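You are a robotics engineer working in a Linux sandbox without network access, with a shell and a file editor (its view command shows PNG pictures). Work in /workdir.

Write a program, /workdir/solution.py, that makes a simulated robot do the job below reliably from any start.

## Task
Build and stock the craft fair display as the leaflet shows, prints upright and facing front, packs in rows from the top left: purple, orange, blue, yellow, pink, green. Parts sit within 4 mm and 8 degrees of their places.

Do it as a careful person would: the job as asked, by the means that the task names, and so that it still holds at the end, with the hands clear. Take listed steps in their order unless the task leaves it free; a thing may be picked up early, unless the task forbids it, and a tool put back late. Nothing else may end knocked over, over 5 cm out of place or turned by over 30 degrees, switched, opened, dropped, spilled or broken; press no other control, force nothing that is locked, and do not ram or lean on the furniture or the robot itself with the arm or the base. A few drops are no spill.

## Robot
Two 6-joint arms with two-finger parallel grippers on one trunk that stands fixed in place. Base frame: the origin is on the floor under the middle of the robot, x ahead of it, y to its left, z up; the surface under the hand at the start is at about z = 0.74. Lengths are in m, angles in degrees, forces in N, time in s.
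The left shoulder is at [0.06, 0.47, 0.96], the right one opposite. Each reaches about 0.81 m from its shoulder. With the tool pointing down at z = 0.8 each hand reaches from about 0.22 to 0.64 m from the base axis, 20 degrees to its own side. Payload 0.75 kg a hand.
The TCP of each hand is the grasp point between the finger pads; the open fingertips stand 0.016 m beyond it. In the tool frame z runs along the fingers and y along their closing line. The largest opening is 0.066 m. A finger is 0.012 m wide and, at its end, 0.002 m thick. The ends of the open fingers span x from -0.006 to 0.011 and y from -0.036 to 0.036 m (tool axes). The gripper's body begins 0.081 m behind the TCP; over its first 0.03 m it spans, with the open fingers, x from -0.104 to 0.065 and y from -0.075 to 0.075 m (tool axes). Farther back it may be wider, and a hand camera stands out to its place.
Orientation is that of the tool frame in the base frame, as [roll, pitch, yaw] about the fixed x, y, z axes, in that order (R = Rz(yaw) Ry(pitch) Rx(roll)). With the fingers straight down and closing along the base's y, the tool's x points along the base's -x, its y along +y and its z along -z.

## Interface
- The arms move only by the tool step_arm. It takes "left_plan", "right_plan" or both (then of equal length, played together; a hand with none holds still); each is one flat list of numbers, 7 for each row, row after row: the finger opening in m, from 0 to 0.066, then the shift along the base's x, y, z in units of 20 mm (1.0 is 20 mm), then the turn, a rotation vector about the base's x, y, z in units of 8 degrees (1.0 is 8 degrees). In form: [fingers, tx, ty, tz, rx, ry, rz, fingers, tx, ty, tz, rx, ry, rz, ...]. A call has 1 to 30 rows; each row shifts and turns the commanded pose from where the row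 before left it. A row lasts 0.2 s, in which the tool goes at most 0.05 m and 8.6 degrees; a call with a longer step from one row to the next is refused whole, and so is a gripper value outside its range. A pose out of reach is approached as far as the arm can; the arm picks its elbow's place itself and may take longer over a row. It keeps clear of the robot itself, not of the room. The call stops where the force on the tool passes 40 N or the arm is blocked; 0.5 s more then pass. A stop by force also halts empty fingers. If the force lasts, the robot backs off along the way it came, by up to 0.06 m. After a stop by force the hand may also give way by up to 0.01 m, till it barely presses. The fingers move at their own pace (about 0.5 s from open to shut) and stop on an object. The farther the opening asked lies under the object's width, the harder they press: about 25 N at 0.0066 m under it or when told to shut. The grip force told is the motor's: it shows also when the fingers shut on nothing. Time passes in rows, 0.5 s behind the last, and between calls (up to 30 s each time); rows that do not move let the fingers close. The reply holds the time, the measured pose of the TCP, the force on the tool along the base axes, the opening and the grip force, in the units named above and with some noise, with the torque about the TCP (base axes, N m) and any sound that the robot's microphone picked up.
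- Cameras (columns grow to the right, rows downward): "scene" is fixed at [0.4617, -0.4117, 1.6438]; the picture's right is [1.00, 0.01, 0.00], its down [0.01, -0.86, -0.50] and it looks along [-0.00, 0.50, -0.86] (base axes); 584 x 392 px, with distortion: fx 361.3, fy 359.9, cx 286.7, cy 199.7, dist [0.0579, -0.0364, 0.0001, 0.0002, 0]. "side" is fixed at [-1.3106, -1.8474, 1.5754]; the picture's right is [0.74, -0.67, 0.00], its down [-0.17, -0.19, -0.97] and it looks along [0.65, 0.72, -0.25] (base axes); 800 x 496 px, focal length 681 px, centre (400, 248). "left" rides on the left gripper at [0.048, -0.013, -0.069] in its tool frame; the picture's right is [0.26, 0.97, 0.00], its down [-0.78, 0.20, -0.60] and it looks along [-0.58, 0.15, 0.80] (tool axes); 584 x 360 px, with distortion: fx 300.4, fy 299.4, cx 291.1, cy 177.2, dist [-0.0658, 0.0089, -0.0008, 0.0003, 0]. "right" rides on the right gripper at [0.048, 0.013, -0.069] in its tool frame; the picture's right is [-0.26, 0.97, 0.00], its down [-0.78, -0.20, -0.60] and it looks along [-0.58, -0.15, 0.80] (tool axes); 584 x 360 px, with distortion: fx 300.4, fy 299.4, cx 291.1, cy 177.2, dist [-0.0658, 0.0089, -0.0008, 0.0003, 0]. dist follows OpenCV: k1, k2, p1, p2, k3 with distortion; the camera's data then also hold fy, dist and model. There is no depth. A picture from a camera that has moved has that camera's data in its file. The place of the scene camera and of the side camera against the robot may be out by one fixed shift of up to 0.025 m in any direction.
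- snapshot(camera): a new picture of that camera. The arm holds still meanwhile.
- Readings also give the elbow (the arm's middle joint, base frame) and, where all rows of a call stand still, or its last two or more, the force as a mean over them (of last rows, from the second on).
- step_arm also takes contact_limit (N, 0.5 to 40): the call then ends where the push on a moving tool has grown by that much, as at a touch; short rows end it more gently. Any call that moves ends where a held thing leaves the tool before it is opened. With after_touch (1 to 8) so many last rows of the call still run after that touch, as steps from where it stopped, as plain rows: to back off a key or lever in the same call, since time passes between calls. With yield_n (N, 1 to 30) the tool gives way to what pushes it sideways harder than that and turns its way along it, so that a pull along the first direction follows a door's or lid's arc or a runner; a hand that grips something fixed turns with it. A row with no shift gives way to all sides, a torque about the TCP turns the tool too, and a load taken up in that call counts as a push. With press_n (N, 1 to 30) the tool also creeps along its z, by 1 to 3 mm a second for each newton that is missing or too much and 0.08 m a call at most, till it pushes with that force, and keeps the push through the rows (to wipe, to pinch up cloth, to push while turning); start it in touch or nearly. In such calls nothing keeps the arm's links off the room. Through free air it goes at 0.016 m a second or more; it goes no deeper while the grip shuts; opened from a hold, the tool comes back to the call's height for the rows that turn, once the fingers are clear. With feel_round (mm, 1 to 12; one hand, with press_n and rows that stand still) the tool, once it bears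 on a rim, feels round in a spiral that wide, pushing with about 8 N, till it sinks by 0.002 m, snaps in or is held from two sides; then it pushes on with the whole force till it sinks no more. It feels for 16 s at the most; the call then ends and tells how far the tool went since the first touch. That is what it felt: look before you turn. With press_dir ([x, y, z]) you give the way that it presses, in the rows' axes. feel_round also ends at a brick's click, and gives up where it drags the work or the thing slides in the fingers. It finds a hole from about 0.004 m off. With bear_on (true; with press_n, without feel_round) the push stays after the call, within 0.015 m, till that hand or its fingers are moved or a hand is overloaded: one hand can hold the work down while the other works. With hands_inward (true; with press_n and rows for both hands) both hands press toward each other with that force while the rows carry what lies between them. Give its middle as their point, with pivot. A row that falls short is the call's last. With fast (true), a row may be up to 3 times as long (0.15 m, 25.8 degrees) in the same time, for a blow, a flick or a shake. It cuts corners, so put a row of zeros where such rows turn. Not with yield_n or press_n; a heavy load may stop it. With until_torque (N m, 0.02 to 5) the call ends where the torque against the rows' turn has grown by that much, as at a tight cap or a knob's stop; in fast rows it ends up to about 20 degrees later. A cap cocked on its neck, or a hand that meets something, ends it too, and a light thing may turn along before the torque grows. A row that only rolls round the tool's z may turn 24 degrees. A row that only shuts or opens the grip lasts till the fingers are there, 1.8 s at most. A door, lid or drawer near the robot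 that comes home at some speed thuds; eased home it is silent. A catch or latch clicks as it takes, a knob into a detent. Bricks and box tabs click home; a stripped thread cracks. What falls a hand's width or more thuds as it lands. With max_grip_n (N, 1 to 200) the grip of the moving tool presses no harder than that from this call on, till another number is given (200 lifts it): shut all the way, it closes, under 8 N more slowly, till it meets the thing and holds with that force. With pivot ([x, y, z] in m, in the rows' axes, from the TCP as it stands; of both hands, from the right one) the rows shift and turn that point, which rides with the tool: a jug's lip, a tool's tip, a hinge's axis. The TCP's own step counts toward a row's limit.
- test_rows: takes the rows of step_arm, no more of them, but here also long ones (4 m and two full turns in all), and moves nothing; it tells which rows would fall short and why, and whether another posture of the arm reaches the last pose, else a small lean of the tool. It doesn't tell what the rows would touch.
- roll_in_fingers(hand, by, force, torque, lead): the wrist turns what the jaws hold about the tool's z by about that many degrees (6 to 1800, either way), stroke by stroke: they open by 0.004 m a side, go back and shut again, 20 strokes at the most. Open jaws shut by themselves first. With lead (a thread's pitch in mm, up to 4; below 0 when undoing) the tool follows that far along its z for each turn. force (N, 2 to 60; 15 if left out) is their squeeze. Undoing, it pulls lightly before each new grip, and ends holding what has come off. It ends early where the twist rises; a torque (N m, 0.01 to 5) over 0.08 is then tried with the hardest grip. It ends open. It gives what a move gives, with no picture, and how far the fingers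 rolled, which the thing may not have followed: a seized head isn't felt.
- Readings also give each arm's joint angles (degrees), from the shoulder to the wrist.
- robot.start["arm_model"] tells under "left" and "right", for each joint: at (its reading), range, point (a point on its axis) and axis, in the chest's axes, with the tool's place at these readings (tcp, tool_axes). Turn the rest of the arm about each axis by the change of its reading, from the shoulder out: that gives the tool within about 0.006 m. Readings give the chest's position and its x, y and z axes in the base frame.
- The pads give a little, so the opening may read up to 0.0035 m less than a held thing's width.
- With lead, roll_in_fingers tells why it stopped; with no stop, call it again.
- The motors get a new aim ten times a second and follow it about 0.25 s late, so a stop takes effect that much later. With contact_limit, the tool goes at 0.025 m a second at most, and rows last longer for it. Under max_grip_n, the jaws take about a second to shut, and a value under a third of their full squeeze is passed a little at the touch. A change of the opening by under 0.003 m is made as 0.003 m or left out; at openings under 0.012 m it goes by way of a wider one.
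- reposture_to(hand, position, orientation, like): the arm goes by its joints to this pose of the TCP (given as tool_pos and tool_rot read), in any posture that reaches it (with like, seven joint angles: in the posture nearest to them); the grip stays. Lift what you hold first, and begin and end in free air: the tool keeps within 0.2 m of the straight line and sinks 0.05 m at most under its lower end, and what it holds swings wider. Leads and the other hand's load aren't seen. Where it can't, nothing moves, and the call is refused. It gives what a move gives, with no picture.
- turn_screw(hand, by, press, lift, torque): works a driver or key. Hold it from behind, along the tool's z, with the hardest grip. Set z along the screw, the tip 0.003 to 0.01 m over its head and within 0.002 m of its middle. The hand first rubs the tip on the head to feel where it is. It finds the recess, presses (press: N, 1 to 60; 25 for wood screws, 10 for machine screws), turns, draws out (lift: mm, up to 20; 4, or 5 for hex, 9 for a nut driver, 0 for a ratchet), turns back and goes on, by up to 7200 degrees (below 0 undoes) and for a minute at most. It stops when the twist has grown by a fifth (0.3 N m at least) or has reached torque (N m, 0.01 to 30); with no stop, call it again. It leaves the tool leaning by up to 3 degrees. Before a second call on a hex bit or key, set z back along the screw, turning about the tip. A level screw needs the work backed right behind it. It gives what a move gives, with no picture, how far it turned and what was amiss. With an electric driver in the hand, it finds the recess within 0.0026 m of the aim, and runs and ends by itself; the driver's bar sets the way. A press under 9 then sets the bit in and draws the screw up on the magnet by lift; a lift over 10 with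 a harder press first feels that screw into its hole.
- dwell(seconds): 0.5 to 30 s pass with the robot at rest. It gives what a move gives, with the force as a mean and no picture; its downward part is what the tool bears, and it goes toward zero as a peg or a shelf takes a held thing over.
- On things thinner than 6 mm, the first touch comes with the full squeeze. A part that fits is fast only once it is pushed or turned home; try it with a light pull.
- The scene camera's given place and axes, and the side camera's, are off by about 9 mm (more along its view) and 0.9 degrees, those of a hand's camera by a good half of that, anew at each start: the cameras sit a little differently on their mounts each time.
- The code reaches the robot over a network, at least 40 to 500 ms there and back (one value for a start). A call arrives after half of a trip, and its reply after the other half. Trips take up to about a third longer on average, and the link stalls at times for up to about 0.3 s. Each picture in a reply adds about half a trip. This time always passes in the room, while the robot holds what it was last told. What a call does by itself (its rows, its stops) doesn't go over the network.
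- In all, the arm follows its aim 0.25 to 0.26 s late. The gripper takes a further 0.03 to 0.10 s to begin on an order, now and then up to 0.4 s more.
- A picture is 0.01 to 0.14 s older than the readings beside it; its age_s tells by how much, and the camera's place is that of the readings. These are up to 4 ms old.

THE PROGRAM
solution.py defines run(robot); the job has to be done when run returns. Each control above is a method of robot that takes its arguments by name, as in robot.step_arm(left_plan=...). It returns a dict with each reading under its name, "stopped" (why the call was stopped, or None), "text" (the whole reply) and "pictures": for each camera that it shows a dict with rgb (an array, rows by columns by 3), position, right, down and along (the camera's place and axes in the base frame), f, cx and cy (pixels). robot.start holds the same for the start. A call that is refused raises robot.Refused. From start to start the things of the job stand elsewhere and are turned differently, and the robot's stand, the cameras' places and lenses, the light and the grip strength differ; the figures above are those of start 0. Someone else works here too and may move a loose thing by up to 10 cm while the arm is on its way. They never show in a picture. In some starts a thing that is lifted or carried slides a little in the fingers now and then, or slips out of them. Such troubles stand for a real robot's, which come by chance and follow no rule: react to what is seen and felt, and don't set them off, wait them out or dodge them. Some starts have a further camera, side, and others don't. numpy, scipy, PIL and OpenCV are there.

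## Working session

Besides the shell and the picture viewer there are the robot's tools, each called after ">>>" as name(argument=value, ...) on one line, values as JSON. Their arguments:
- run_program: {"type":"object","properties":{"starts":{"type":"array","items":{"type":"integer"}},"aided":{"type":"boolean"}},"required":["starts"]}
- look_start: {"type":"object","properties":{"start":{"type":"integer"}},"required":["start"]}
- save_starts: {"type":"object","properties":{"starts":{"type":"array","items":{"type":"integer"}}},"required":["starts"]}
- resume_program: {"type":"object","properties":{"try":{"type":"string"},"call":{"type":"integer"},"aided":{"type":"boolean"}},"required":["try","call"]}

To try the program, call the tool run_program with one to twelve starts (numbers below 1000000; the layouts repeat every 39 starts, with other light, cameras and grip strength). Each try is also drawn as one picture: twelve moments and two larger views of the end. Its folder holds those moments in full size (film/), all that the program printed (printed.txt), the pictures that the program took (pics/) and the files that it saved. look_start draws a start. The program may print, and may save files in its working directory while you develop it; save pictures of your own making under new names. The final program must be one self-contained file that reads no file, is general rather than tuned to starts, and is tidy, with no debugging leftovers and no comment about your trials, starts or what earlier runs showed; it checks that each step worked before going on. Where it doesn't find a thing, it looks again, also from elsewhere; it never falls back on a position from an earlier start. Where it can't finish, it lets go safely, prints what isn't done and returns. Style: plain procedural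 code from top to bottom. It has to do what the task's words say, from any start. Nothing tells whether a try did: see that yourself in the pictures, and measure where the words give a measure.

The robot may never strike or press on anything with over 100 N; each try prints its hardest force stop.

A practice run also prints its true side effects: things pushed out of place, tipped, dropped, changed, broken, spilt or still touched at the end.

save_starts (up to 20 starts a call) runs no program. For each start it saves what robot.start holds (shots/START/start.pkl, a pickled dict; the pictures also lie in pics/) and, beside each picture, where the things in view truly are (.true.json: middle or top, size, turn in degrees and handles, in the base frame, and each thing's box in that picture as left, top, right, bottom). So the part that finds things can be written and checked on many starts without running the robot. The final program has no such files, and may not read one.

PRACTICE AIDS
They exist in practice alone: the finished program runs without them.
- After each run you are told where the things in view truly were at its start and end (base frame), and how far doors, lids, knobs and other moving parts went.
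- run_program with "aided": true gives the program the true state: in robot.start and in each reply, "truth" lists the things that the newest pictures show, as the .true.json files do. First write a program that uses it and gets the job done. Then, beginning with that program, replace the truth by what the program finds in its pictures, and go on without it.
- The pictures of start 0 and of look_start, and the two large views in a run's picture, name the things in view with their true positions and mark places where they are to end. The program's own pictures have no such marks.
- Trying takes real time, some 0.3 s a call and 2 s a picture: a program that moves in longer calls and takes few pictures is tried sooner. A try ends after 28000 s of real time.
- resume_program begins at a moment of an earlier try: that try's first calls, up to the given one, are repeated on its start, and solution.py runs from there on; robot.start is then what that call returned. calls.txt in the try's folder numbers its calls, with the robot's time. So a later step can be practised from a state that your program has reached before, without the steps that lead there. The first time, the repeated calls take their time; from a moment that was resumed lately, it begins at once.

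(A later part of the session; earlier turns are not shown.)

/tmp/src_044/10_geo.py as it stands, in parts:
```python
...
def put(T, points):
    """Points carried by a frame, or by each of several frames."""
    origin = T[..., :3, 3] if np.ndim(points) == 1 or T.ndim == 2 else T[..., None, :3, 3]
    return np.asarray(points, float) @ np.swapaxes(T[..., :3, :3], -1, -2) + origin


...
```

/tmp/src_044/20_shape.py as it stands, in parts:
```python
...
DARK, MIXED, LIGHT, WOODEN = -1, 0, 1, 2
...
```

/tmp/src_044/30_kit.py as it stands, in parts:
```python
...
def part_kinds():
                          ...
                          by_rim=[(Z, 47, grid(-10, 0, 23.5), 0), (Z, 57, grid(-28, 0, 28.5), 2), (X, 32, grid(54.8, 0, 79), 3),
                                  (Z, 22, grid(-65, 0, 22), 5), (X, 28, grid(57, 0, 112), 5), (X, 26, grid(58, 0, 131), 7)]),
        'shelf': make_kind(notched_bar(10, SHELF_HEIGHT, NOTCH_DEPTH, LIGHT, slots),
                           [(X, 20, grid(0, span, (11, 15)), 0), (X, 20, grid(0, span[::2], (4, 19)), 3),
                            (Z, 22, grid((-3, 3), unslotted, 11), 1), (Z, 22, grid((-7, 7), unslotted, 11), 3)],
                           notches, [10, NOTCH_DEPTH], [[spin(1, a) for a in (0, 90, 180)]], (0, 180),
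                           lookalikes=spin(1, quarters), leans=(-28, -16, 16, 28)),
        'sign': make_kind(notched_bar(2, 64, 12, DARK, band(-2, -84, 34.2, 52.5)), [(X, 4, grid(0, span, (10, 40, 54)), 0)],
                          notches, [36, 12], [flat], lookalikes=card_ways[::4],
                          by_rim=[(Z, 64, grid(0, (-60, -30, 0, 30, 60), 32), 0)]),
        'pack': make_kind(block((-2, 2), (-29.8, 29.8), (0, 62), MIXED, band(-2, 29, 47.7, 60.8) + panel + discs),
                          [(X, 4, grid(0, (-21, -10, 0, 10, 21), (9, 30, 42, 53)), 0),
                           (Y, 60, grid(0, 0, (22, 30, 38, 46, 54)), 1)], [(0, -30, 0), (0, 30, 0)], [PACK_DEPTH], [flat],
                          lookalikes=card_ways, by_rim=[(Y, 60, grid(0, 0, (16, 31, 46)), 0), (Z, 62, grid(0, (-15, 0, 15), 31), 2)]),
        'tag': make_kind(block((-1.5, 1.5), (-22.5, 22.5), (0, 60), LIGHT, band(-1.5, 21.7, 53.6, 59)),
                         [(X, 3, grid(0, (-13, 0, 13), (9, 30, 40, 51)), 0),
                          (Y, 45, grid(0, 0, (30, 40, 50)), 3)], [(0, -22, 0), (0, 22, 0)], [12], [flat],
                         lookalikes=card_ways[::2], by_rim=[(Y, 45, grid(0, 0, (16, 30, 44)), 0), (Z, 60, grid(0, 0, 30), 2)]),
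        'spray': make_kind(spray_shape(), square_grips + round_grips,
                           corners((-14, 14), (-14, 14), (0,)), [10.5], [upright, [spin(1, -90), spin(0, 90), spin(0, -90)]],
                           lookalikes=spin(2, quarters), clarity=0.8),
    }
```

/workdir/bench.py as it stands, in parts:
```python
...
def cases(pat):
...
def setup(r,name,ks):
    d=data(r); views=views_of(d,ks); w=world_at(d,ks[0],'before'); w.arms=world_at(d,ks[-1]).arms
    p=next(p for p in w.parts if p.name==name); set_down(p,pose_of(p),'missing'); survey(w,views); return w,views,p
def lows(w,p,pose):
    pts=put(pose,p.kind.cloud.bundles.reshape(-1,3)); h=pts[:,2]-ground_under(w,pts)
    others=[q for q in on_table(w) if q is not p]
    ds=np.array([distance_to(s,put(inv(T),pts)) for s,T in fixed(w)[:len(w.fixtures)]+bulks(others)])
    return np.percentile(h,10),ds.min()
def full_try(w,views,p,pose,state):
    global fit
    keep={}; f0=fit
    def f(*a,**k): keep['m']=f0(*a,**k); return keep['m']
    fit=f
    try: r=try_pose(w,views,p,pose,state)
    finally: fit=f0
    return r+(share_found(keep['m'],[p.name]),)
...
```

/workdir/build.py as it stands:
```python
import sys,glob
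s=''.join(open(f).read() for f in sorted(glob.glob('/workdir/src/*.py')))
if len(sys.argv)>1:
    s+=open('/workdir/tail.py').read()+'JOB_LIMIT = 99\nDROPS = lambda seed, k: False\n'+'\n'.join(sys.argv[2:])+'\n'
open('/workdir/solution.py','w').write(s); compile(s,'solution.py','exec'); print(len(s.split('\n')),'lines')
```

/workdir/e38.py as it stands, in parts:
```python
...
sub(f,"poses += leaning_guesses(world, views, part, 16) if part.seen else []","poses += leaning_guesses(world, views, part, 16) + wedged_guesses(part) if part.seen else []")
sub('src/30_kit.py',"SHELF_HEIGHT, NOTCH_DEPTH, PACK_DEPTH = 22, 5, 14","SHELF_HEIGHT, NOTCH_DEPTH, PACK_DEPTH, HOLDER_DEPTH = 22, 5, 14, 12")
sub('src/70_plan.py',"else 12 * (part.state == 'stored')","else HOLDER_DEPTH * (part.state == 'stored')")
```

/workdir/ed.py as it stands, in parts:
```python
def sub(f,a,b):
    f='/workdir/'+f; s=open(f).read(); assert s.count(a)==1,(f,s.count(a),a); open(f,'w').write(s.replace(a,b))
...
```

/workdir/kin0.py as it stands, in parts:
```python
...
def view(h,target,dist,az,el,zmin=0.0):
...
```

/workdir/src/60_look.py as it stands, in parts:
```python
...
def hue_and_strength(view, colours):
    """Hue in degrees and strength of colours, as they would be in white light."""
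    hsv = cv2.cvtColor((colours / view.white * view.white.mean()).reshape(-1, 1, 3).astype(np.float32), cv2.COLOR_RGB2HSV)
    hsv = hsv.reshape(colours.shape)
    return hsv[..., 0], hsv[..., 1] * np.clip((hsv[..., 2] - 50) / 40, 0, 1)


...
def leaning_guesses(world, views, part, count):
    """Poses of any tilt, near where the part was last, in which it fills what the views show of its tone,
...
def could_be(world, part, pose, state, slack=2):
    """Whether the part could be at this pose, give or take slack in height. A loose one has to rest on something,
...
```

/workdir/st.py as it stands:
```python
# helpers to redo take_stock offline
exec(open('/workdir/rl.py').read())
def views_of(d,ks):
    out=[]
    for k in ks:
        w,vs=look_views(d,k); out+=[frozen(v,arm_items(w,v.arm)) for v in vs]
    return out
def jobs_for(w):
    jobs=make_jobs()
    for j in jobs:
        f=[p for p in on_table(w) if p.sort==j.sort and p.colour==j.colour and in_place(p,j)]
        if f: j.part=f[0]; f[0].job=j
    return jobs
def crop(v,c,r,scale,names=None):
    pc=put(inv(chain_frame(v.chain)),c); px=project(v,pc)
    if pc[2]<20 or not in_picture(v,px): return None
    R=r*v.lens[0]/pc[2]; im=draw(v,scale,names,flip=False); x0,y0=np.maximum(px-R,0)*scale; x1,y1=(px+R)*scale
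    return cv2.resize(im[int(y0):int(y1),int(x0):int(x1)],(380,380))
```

View /workdir/v/m.png

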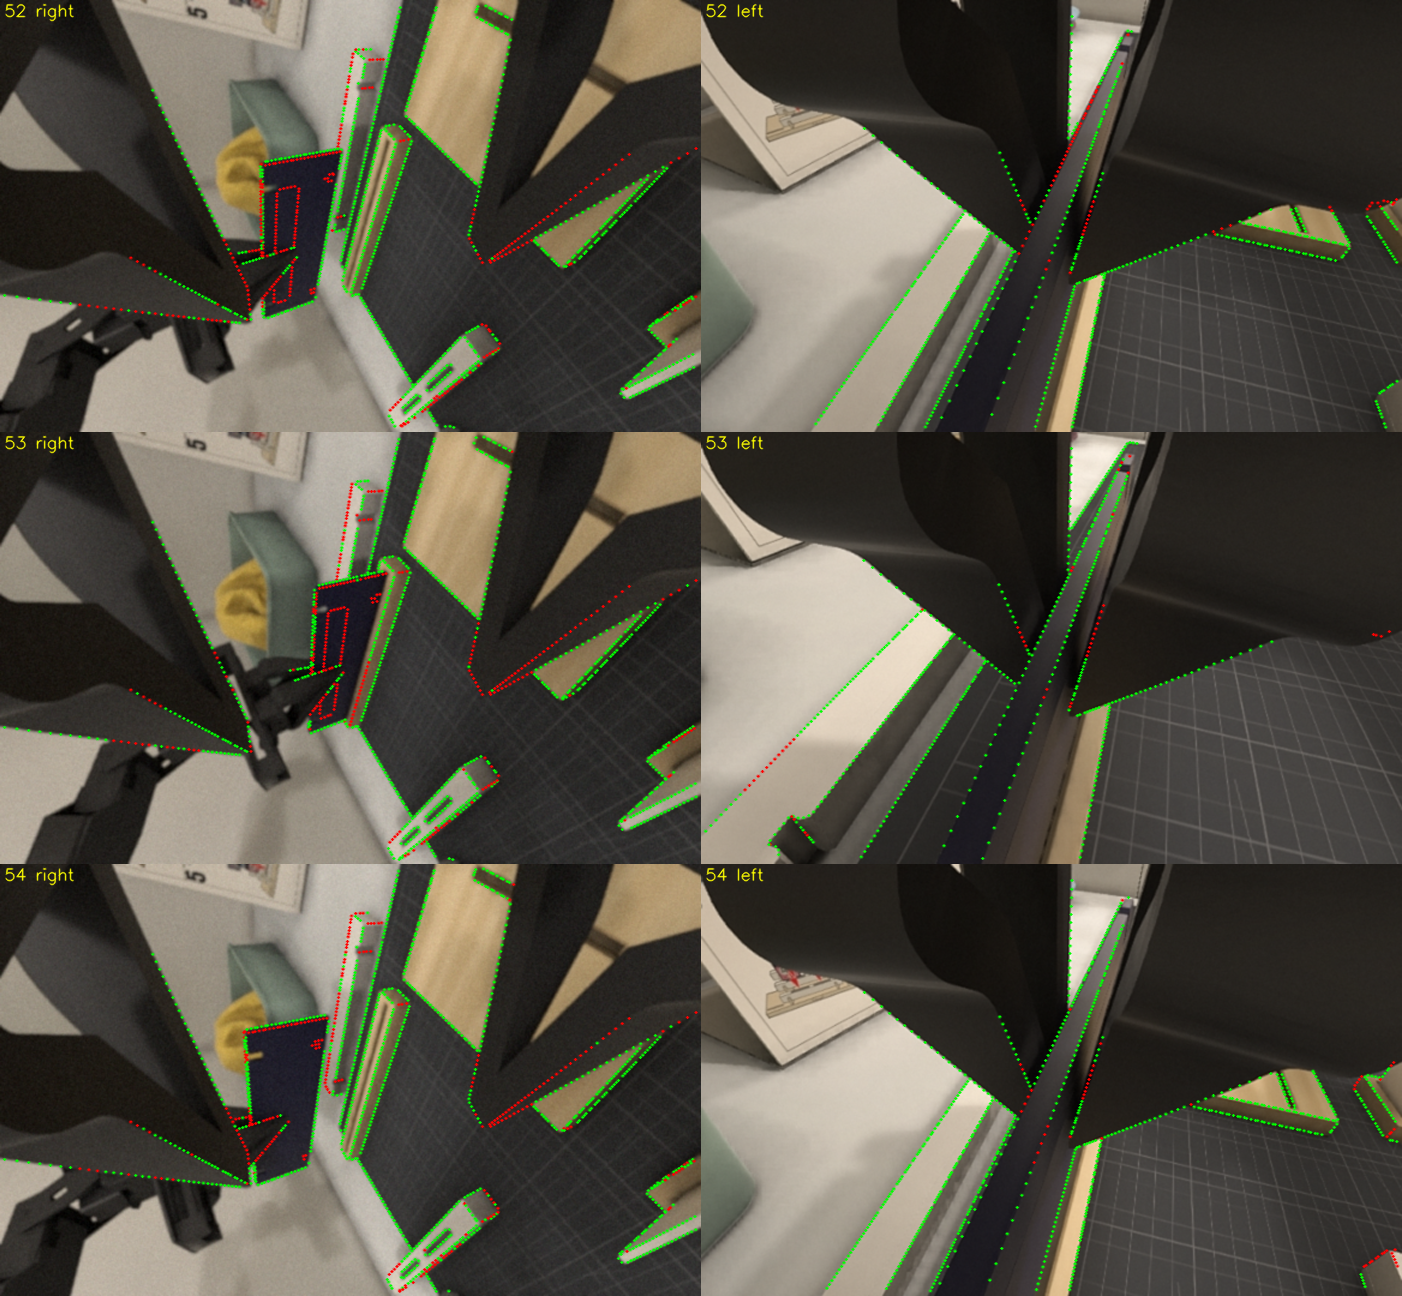

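```bash
cd /workdir && sleep 420; cat /tmp/bench.txt | grep -c looks; pgrep -f bench.py | wc -l
```

```text
65
0
```

```bash
cd /workdir && python - <<'EOF'
exec(open('/workdir/ed.py').read())
sub('src/30_kit.py','lookalikes=card_ways[::4]','lookalikes=card_ways[::2]')
import re
t=open('/tmp/bench.txt').read()
for blk in re.split(r'\n(?=0\d\d_)',t):
    L=blk.strip().split('\n'); rows=[(float(l.split('ev')[1].split()[0]),' ok ' in l,l) for l in L[1:] if ' ev ' in l]
    ok=sorted([r for r in rows if r[1]],reverse=True)
    def c(l): return [float(x) for x in re.search(r'c \[(.*?)\]',l)[1].split()]
    if not ok: print(L[0],'NONE', max(rows)[2][:60]); continue
    other=[r for r in ok[1:] if sum((a-b)**2 for a,b in zip(c(r[2]),c(ok[0][2])))>25]
    print(L[0][:20].ljust(20),'R' if 'None' not in L[0] else '-',re.sub(r'\s+',' ',ok[0][2].split(' z ')[0]),'|',re.sub(r'\s+',' ',other[0][2].split(' n ')[0]) if other else '')
EOF
```

```text
040_start147 pack 2  R  fallen ev 253 ok 0.77/756 c [35. -3. 10.] n [-25. -0. -97.] |  lean ev 98 ok 0.85/234 c [22. -3. 16.]
040_start168 pack 4  R  fallen ev 146 ok 0.88/232 c [-33. -5. 10.] n [-24. -1. 97.] | 
041_start147 pack 2  R  fallen ev 245 ok 0.82/687 c [34. -2. 10.] n [-25. 0. -97.] |  lean ev 82 ok 0.88/204 c [21. -3. 15.]
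041_start147 sign lo R  fallen ev 218 ok 0.55/66 c [-31. 0. 23.] n [ 1. 1. 100.] | 
041_start168 pack 4  -  slot ev 54 ok 0.87/105 c [ 0. -1. 33.] n [100. 0. -0.] | 
041_start168 sign lo -  slot ev 82 ok 0.94/34 c [-0. 0. 34.] n [100. 0. 1.] |  fallen ev 60 ok 0.00/6 c [-32. -0. 31.]
044_start40 sign loo -  slot ev 112 ok 1.00/3 c [-0. -0. 34.] n [100. 0. 2.] |  outline ev 57 ok 0.85/13 c [-35. 19. -0.]
044_start40 pack 4 l -  slot ev 34 ok 0.92/39 c [ 0. 1. 33.] n [100. 0. -0.] |  fallen ev 19 ok 0.72/39 c [-27. -8. 11.]
044_start40 tag look -  slot ev 26 ok 1.00/22 c [ 0. 0. 32.] n [100. -0. -0.] | 
044_start40 pack 1 l R  lean ev 209 ok 0.97/321 c [-7. 20. 45.] n [100. -1. 0.] | 
044_start40 side 2 l -  slot ev 125 ok 0.86/135 c [ 1. 0. 83.] n [ -1. 100. -0.] | 
044_start41 sign loo -  slot ev 92 ok 0.40/35 c [ 0. -0. 34.] n [100. -0. 0.] |  fallen ev 61 ok 0.00/1 c [-33. 4. 6.]
044_start41 pack 2 l R  fallen ev 334 ok 0.98/524 c [ 3. 0. 39.] n [100. -1. -9.] | 
044_start41 tag look R  outline ev 240 ok 0.92/465 c [ 29. -47. 9.] n [-33. 3. -94.] | 
044_start41 pack 5 l -  slot ev 22 ok 0.69/55 c [-1. -0. 33.] n [100. -1. 3.] |  outline ev 20 ok 0.92/26 c [-235. 709. 0.]
044_start41 side 1 l -  slot ev 83 ok 0.92/96 c [ 0. 1. 83.] n [ -0. 100. -1.] | 
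044_start42 pack 1 l -  slot ev 19 ok 0.88/24 c [-0. 1. 33.] n [100. 0. 0.] | 
044_start42 tag look R  fallen ev 154 ok 0.94/253 c [-6. -0. 44.] n [100. -0. 6.] | 
044_start42 pack 2 l -  slot ev 41 ok 0.98/45 c [-0. 0. 33.] n [100. -0. 0.] | 
044_start42 side 2 l -  slot ev 181 ok 0.94/207 c [ 0. -0. 83.] n [ -0. 100. 0.] | 
044_start43 sign loo R  fallen ev 352 ok 0.83/247 c [-8. -3. 48.] n [100. 0. 1.] | 
044_start43 pack 3 l R  fallen ev 223 ok 0.93/288 c [-33. -0. 10.] n [-25. -0. 97.] | 
044_start43 tag look R  fallen ev 109 ok 0.95/176 c [26. 1. 15.] n [ -1. -0. -100.] |  outline ev 32 ok 0.78/76 c [ 69. -445. 7.]
044_start43 pack 5 l R  lean ev 193 ok 0.95/236 c [-33. 6. 10.] n [-25. -0. 97.] | 
044_start43 side 2 looks 182..193 rounds 5 NONE    lean    ev     6 -- 0.54/96 c [223. 131.  79.] n [-58.  -
044_start44 sign loo -  slot ev 82 ok 0.99/74 c [ 0. -0. 34.] n [100. 0. 1.] | 
044_start44 pack 1 l -  slot ev 34 ok 0.96/46 c [-0. -0. 33.] n [100. 0. 1.] |  fallen ev 13 ok 0.72/25 c [ 2. -5. 44.]
044_start44 tag look -  slot ev 13 ok 1.00/12 c [-0. 0. 32.] n [100. -0. 1.] | 
044_start44 pack 5 l R  fallen ev 201 ok 0.97/366 c [40. -5. 7.] n [-31. 0. -95.] | 
044_start44 side 2 l -  fallen ev 66 ok 0.99/110 c [ 3. -0. 90.] n [ -0. 100. -0.] | 
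044_start45 sign loo R  fallen ev 276 ok 0.98/301 c [29. -2. 16.] n [ -8. 0. -100.] | 
044_start45 pack 5 l -  slot ev 56 ok 0.95/94 c [ 0. 1. 33.] n [100. -0. 0.] | 
044_start45 tag look R  lean ev 185 ok 1.00/259 c [-35. -2. 9.] n [ 27. -1. -96.] | 
044_start45 pack 2 l R  fallen ev 280 ok 0.98/428 c [ 7. 4. 45.] n [100. -1. 0.] |  lean ev 49 ok 0.80/134 c [ 7. 4. 31.]
044_start45 side 1 l R  lean ev 477 ok 0.96/613 c [ 1. -8. 94.] n [ 1. 100. 0.] | 
044_start46 sign loo R  fallen ev 247 ok 1.00/384 c [ 30. -16. 23.] n [ 17. 0. -99.] | 
044_start46 pack 2 l R  fallen ev 64 ok 0.93/156 c [-21. -1. 32.] n [58. -3. 82.] | 
044_start46 tag look R  lean ev 156 ok 0.90/314 c [13. 1. 37.] n [ 93. 2. -37.] | 
044_start46 pack 3 l R  outline ev 315 ok 0.89/705 c [46. 10. 2.] n [ -1. 1. -100.] | 
044_start46 side 2 looks 132..143 rounds 7 NONE    outline ev   -26 -- 0.49/80 c [-183.  412.   -3.] n [   7
044_start47 sign loo R  fallen ev 328 ok 0.97/237 c [ 5. 2. 48.] n [100. 0. 1.] | 
044_start47 pack 1 l -  slot ev 29 ok 0.75/56 c [-3. 0. 33.] n [100. -0. 7.] |  fallen ev 28 ok 0.77/64 c [-34. 7. 15.]
044_start47 tag look -  slot ev 19 ok 0.78/36 c [-4. -0. 32.] n [100. 0. 9.] |  outline ev 14 ok 0.86/22 c [-133. -370. -7.]
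044_start47 pack 4 l -  slot ev 62 ok 0.97/106 c [-0. 0. 33.] n [100. 0. 0.] |  outline ev 19 ok 0.75/20 c [-140. 76. -1.]
044_start47 side 1 l -  slot ev 91 ok 0.93/116 c [ 1. -0. 83.] n [ 0. 100. 0.] | 
044_start48 sign loo R  fallen ev 230 ok 0.93/267 c [23. -2. 12.] n [-43. 0. -90.] | 
044_start48 pack 4 l -  slot ev 56 ok 0.78/108 c [-3. 0. 33.] n [100. 0. 8.] |  fallen ev 25 ok 0.86/43 c [-5. 9. 39.]
044_start48 tag look R  fallen ev 171 ok 0.94/315 c [27. 2. 16.] n [ -0. 1. -100.] | 
044_start48 pack 1 l R  fallen ev 256 ok 0.95/446 c [ 3. 1. 39.] n [100. 0. -9.] | 
044_start48 side 1 l -  slot ev 87 ok 0.89/100 c [ 0. 1. 83.] n [ -0. 100. -0.] |  fallen ev 30 ok 0.86/74 c [-1. 1. 90.]
044_start49 sign loo R  outline ev 365 ok 0.83/6 c [-35. -9. 11.] n [-29. -0. 96.] | 
044_start49 pack 4 l -  slot ev 45 ok 0.88/67 c [ 2. -0. 33.] n [100. -0. -5.] | 
044_start49 tag look R  lean ev 239 ok 0.97/343 c [-34. -93. 2.] n [ -0. -0. 100.] | 
044_start49 pack 3 l R  lean ev 27 ok 0.66/152 c [15. 6. 26.] n [-100. 5. 8.] | 
044_start49 side 1 l R  lean ev 256 ok 0.97/386 c [ 1. -30. 84.] n [ 0. 92. 38.] | 
044_start50 sign loo R  lean ev 309 ok 1.00/321 c [40. -0. 6.] n [-39. 0. -92.] |  outline ev 127 ok 0.95/317 c [38. -1. -1.]
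044_start50 pack 5 l -  slot ev 61 ok 0.79/116 c [ 1. -1. 34.] n [100. -0. -3.] |  lean ev 22 ok 0.71/72 c [143. -60. 27.]
044_start50 tag look R  lean ev 66 ok 0.94/138 c [-27. -0. 21.] n [-20. -4. -98.] | 
044_start50 pack 2 l -  fallen ev 40 ok 0.94/80 c [32. -0. 11.] n [-28. 1. -96.] |  outline ev 18 ok 0.79/33 c [52. -1. 5.]
044_start50 side 2 looks 80..91 rounds 5 NONE    outline ev   -52 -- 0.41/261 c [ 173. -210.   -8.] n [   
044_start51 sign loo -  slot ev 62 ok 0.83/18 c [ 2. 0. 34.] n [100. -0. -6.] | 
044_start51 pack 2 l R  fallen ev 254 ok 0.81/745 c [33. 1. 10.] n [-28. -0. -96.] |  lean ev 53 ok 0.73/234 c [22. -0. 17.]
044_start51 tag look R  outline ev 160 ok 0.98/327 c [31. -4. 16.] n [ -1. 1. -100.] | 
044_start51 pack 3 l -  slot ev 31 ok 1.00/42 c [-0. -0. 33.] n [100. 0. 0.] | 
044_start51 side 1 l -  fallen ev 47 ok 0.96/71 c [ 2. -0. 90.] n [ -1. 100. 0.] |  lean ev 22 ok 0.76/37 c [113. 25. 74.]
```

```bash
cd /workdir && cat > g24.py <<'EOF'
exec(open('bench.py').read())
new=tone_match
def old(view, tone):
    colours = view.rgb[::2, ::2]
    hue, strength = hue_and_strength(view, colours)
    wooden = np.clip(strength / 0.1 - 1, 0, 1) * np.clip(3 - np.abs(hue - 37) / 6, 0, 1)
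    bright = np.clip((colours.mean(2) / view.white.mean() - 0.35) / 0.15, 0, 1)
    return wooden if tone == WOODEN else (1 - wooden) * (1 - bright if tone == DARK else bright)
def go(c):
    global tone_match
    r,name,ks,rounds=c; w,views,p=setup(r,name,ks[:12]); out=[f'{r} {name} {ks} {rounds}']
    for nm,tm in (('old',old),('new',new)):
        tone_match=tm
        for w.effort in (0,1,2):
            g=leaning_guesses(w,views,p,16)
            found=sorted([full_try(w,views,p,T,'loose') for T in g if could_be(w,p,T,'loose',15)],key=lambda f:-f[0])
            f=found[0]; T=f[2]
            out.append('  %s n%d ev %5.0f %s free %s %.2f/%d c %s n %s z %s low %.1f gap %.1f'%(nm,len(found),f[0],'ok' if f[1] else '--',could_be(w,p,T,'loose'),*f[4],put(T,p.kind.shape.centre)-p.home.goal[:3,3]*[1,1,0],100*T[:3,p.kind.shape.half.argmin()],100*T[:3,2],*lows(w,p,T)))
    return '\n'.join(out)
from multiprocessing import Pool
with Pool(2) as P:
    for s in P.imap(go,[c for c in cases('044') if c[1]=='side 2' and c[0][-2:] in ('43','46','50')]): print(s,flush=True)
EOF
time OMP_NUM_THREADS=1 python g24.py; for s in 43 46 50; do grep -v "play n" runs/044_start$s/log.txt | sed -n '/DROPPED side/,/RESULT side/p' | grep -E "side|SETBACK|stock" | cut -c1-150 | head -8; done
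```

```text
044_start43 side 2 [182, 183, 184, 185, 186, 187, 188, 189, 190, 191, 192, 193, 194, 195, 196, 197, 198, 199, 200, 201] 5
  old n9 ev    14 -- free False 0.63/137 c [234. 182.  64.] n [48. -4. 88.] z [-14. -99.   3.] low 39.6 gap 17.9
  old n7 ev   280 ok free True 0.96/357 c [ 2. 26. 87.] n [ -0.  95. -33.] z [ 5. 33. 94.] low 20.2 gap -6.3
  old n10 ev    20 -- free False 0.58/137 c [233. 178.  67.] n [51. -4. 86.] z [-18. -98.   6.] low 40.1 gap 15.9
  new n12 ev    16 -- free False 0.54/117 c [229. 186.  69.] n [-55.  -3. -83.] z [-44.  86.  26.] low 39.2 gap 22.4
  new n9 ev   289 ok free False 0.96/283 c [ 0. 58. 83.] n [  0.  99. -13.] z [-0. 13. 99.] low 13.5 gap -6.9
  new n11 ev    19 -- free False 0.59/118 c [229. 163.  72.] n [-57.  -0. -82.] z [  4. 100.  -3.] low 44.5 gap 25.4
044_start46 side 2 [132, 133, 134, 135, 136, 137, 138, 139, 140, 141, 142, 143, 144, 145, 146, 147, 148, 149, 150] 7
  old n16 ev   303 ok free True 0.94/554 c [ 24. -40.  59.] n [-26.  46.  85.] z [ 41. -74.  53.] low 19.7 gap -1.2
  old n16 ev   -98 -- free True 0.23/294 c [106. -37.  20.] n [-57. -73. -37.] z [ 72. -24. -65.] low 21.6 gap -2.4
  old n16 ev  -100 -- free True 0.30/375 c [110. -14.  36.] n [-58. -66. -48.] z [ 76. -22. -61.] low 37.3 gap -2.8
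  new n16 ev  -108 -- free True 0.19/283 c [107. -39.  21.] n [-58. -73. -36.] z [ 74. -28. -61.] low 20.9 gap -4.7
  new n16 ev  -107 -- free True 0.32/361 c [120. -27.  42.] n [-58. -66. -48.] z [ 80. -36. -48.] low 36.8 gap -1.4
  new n16 ev  -106 -- free True 0.26/340 c [107. -13.  39.] n [-57. -66. -49.] z [ 78. -26. -56.] low 38.8 gap -2.3
1420.4 DROPPED side 2 from 39.28325098881664
1422.0    the side 2 has slipped out
1427.0        REFUTED side 1 stored 0.13/60
1434.1        REFUTED side 1 stored 0.20/64
1439.1 LOOK_ROUND side 2 real 3065
1446.0        REFUTED side 1 stored 0.19/113
1453.4        REFUTED side 1 stored 0.23/103
1463.5        REFUTED side 1 stored 0.28/94
 878.0 DROPPED side 2 from 69.03660667804226
 879.4    the side 2 has slipped out
 883.3        REFUTED side 1 stored 0.07/28
 886.6        REFUTED side 1 stored 0.18/51
 890.7        REFUTED side 1 stored 0.24/67
 893.7 LOOK_ROUND side 2 real 1805
 909.0        REFUTED side 1 stored 0.16/89
 922.2        REFUTED side 1 stored 0.20/60
 466.4 DROPPED side 2 from 66.31236541032271
 468.0    the side 2 has slipped out
 471.6        REFUTED side 1 stored 0.28/29
 475.9        REFUTED side 1 stored 0.14/63
 479.9 LOOK_ROUND side 2 real 1089
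 496.9        REFUTED side 1 stored 0.19/107
 500.1        REFUTED side 1 stored 0.28/54
 511.5        REFUTED side 1 stored 0.22/106multiprocessing.pool.RemoteTraceback: 
"""
Traceback (most recent call last):
  File "/workdir/g24.py", line 17, in go
    f=found[0]; T=f[2]
      ~~~~~^^^
IndexError: list index out of range
"""

The above exception was the direct cause of the following exception:

Traceback (most recent call last):
  File "/workdir/g24.py", line 22, in <module>
    for s in P.imap(go,[c for c in cases('044') if c[1]=='side 2' and c[0][-2:] in ('43','46','50')]): print(s,flush=True)
             ~~~~~~^^^^^^^^^^^^^^^^^^^^^^^^^^^^^^^^^^^^^^^^^^^^^^^^^^^^^^^^^^^^^^^^^^^^^^^^^^^^^^^^^^
IndexError: list index out of range

real	0m48.356s
user	1m31.237s
sys	0m1.509s
```

```bash
cd /workdir && python unused.py; cp -r src /tmp/src_045; python build.py dev; awk 'length>140' src/*.py
```

```text
unused arg spray_guesses kind
longest 140 12
2676 lines
```

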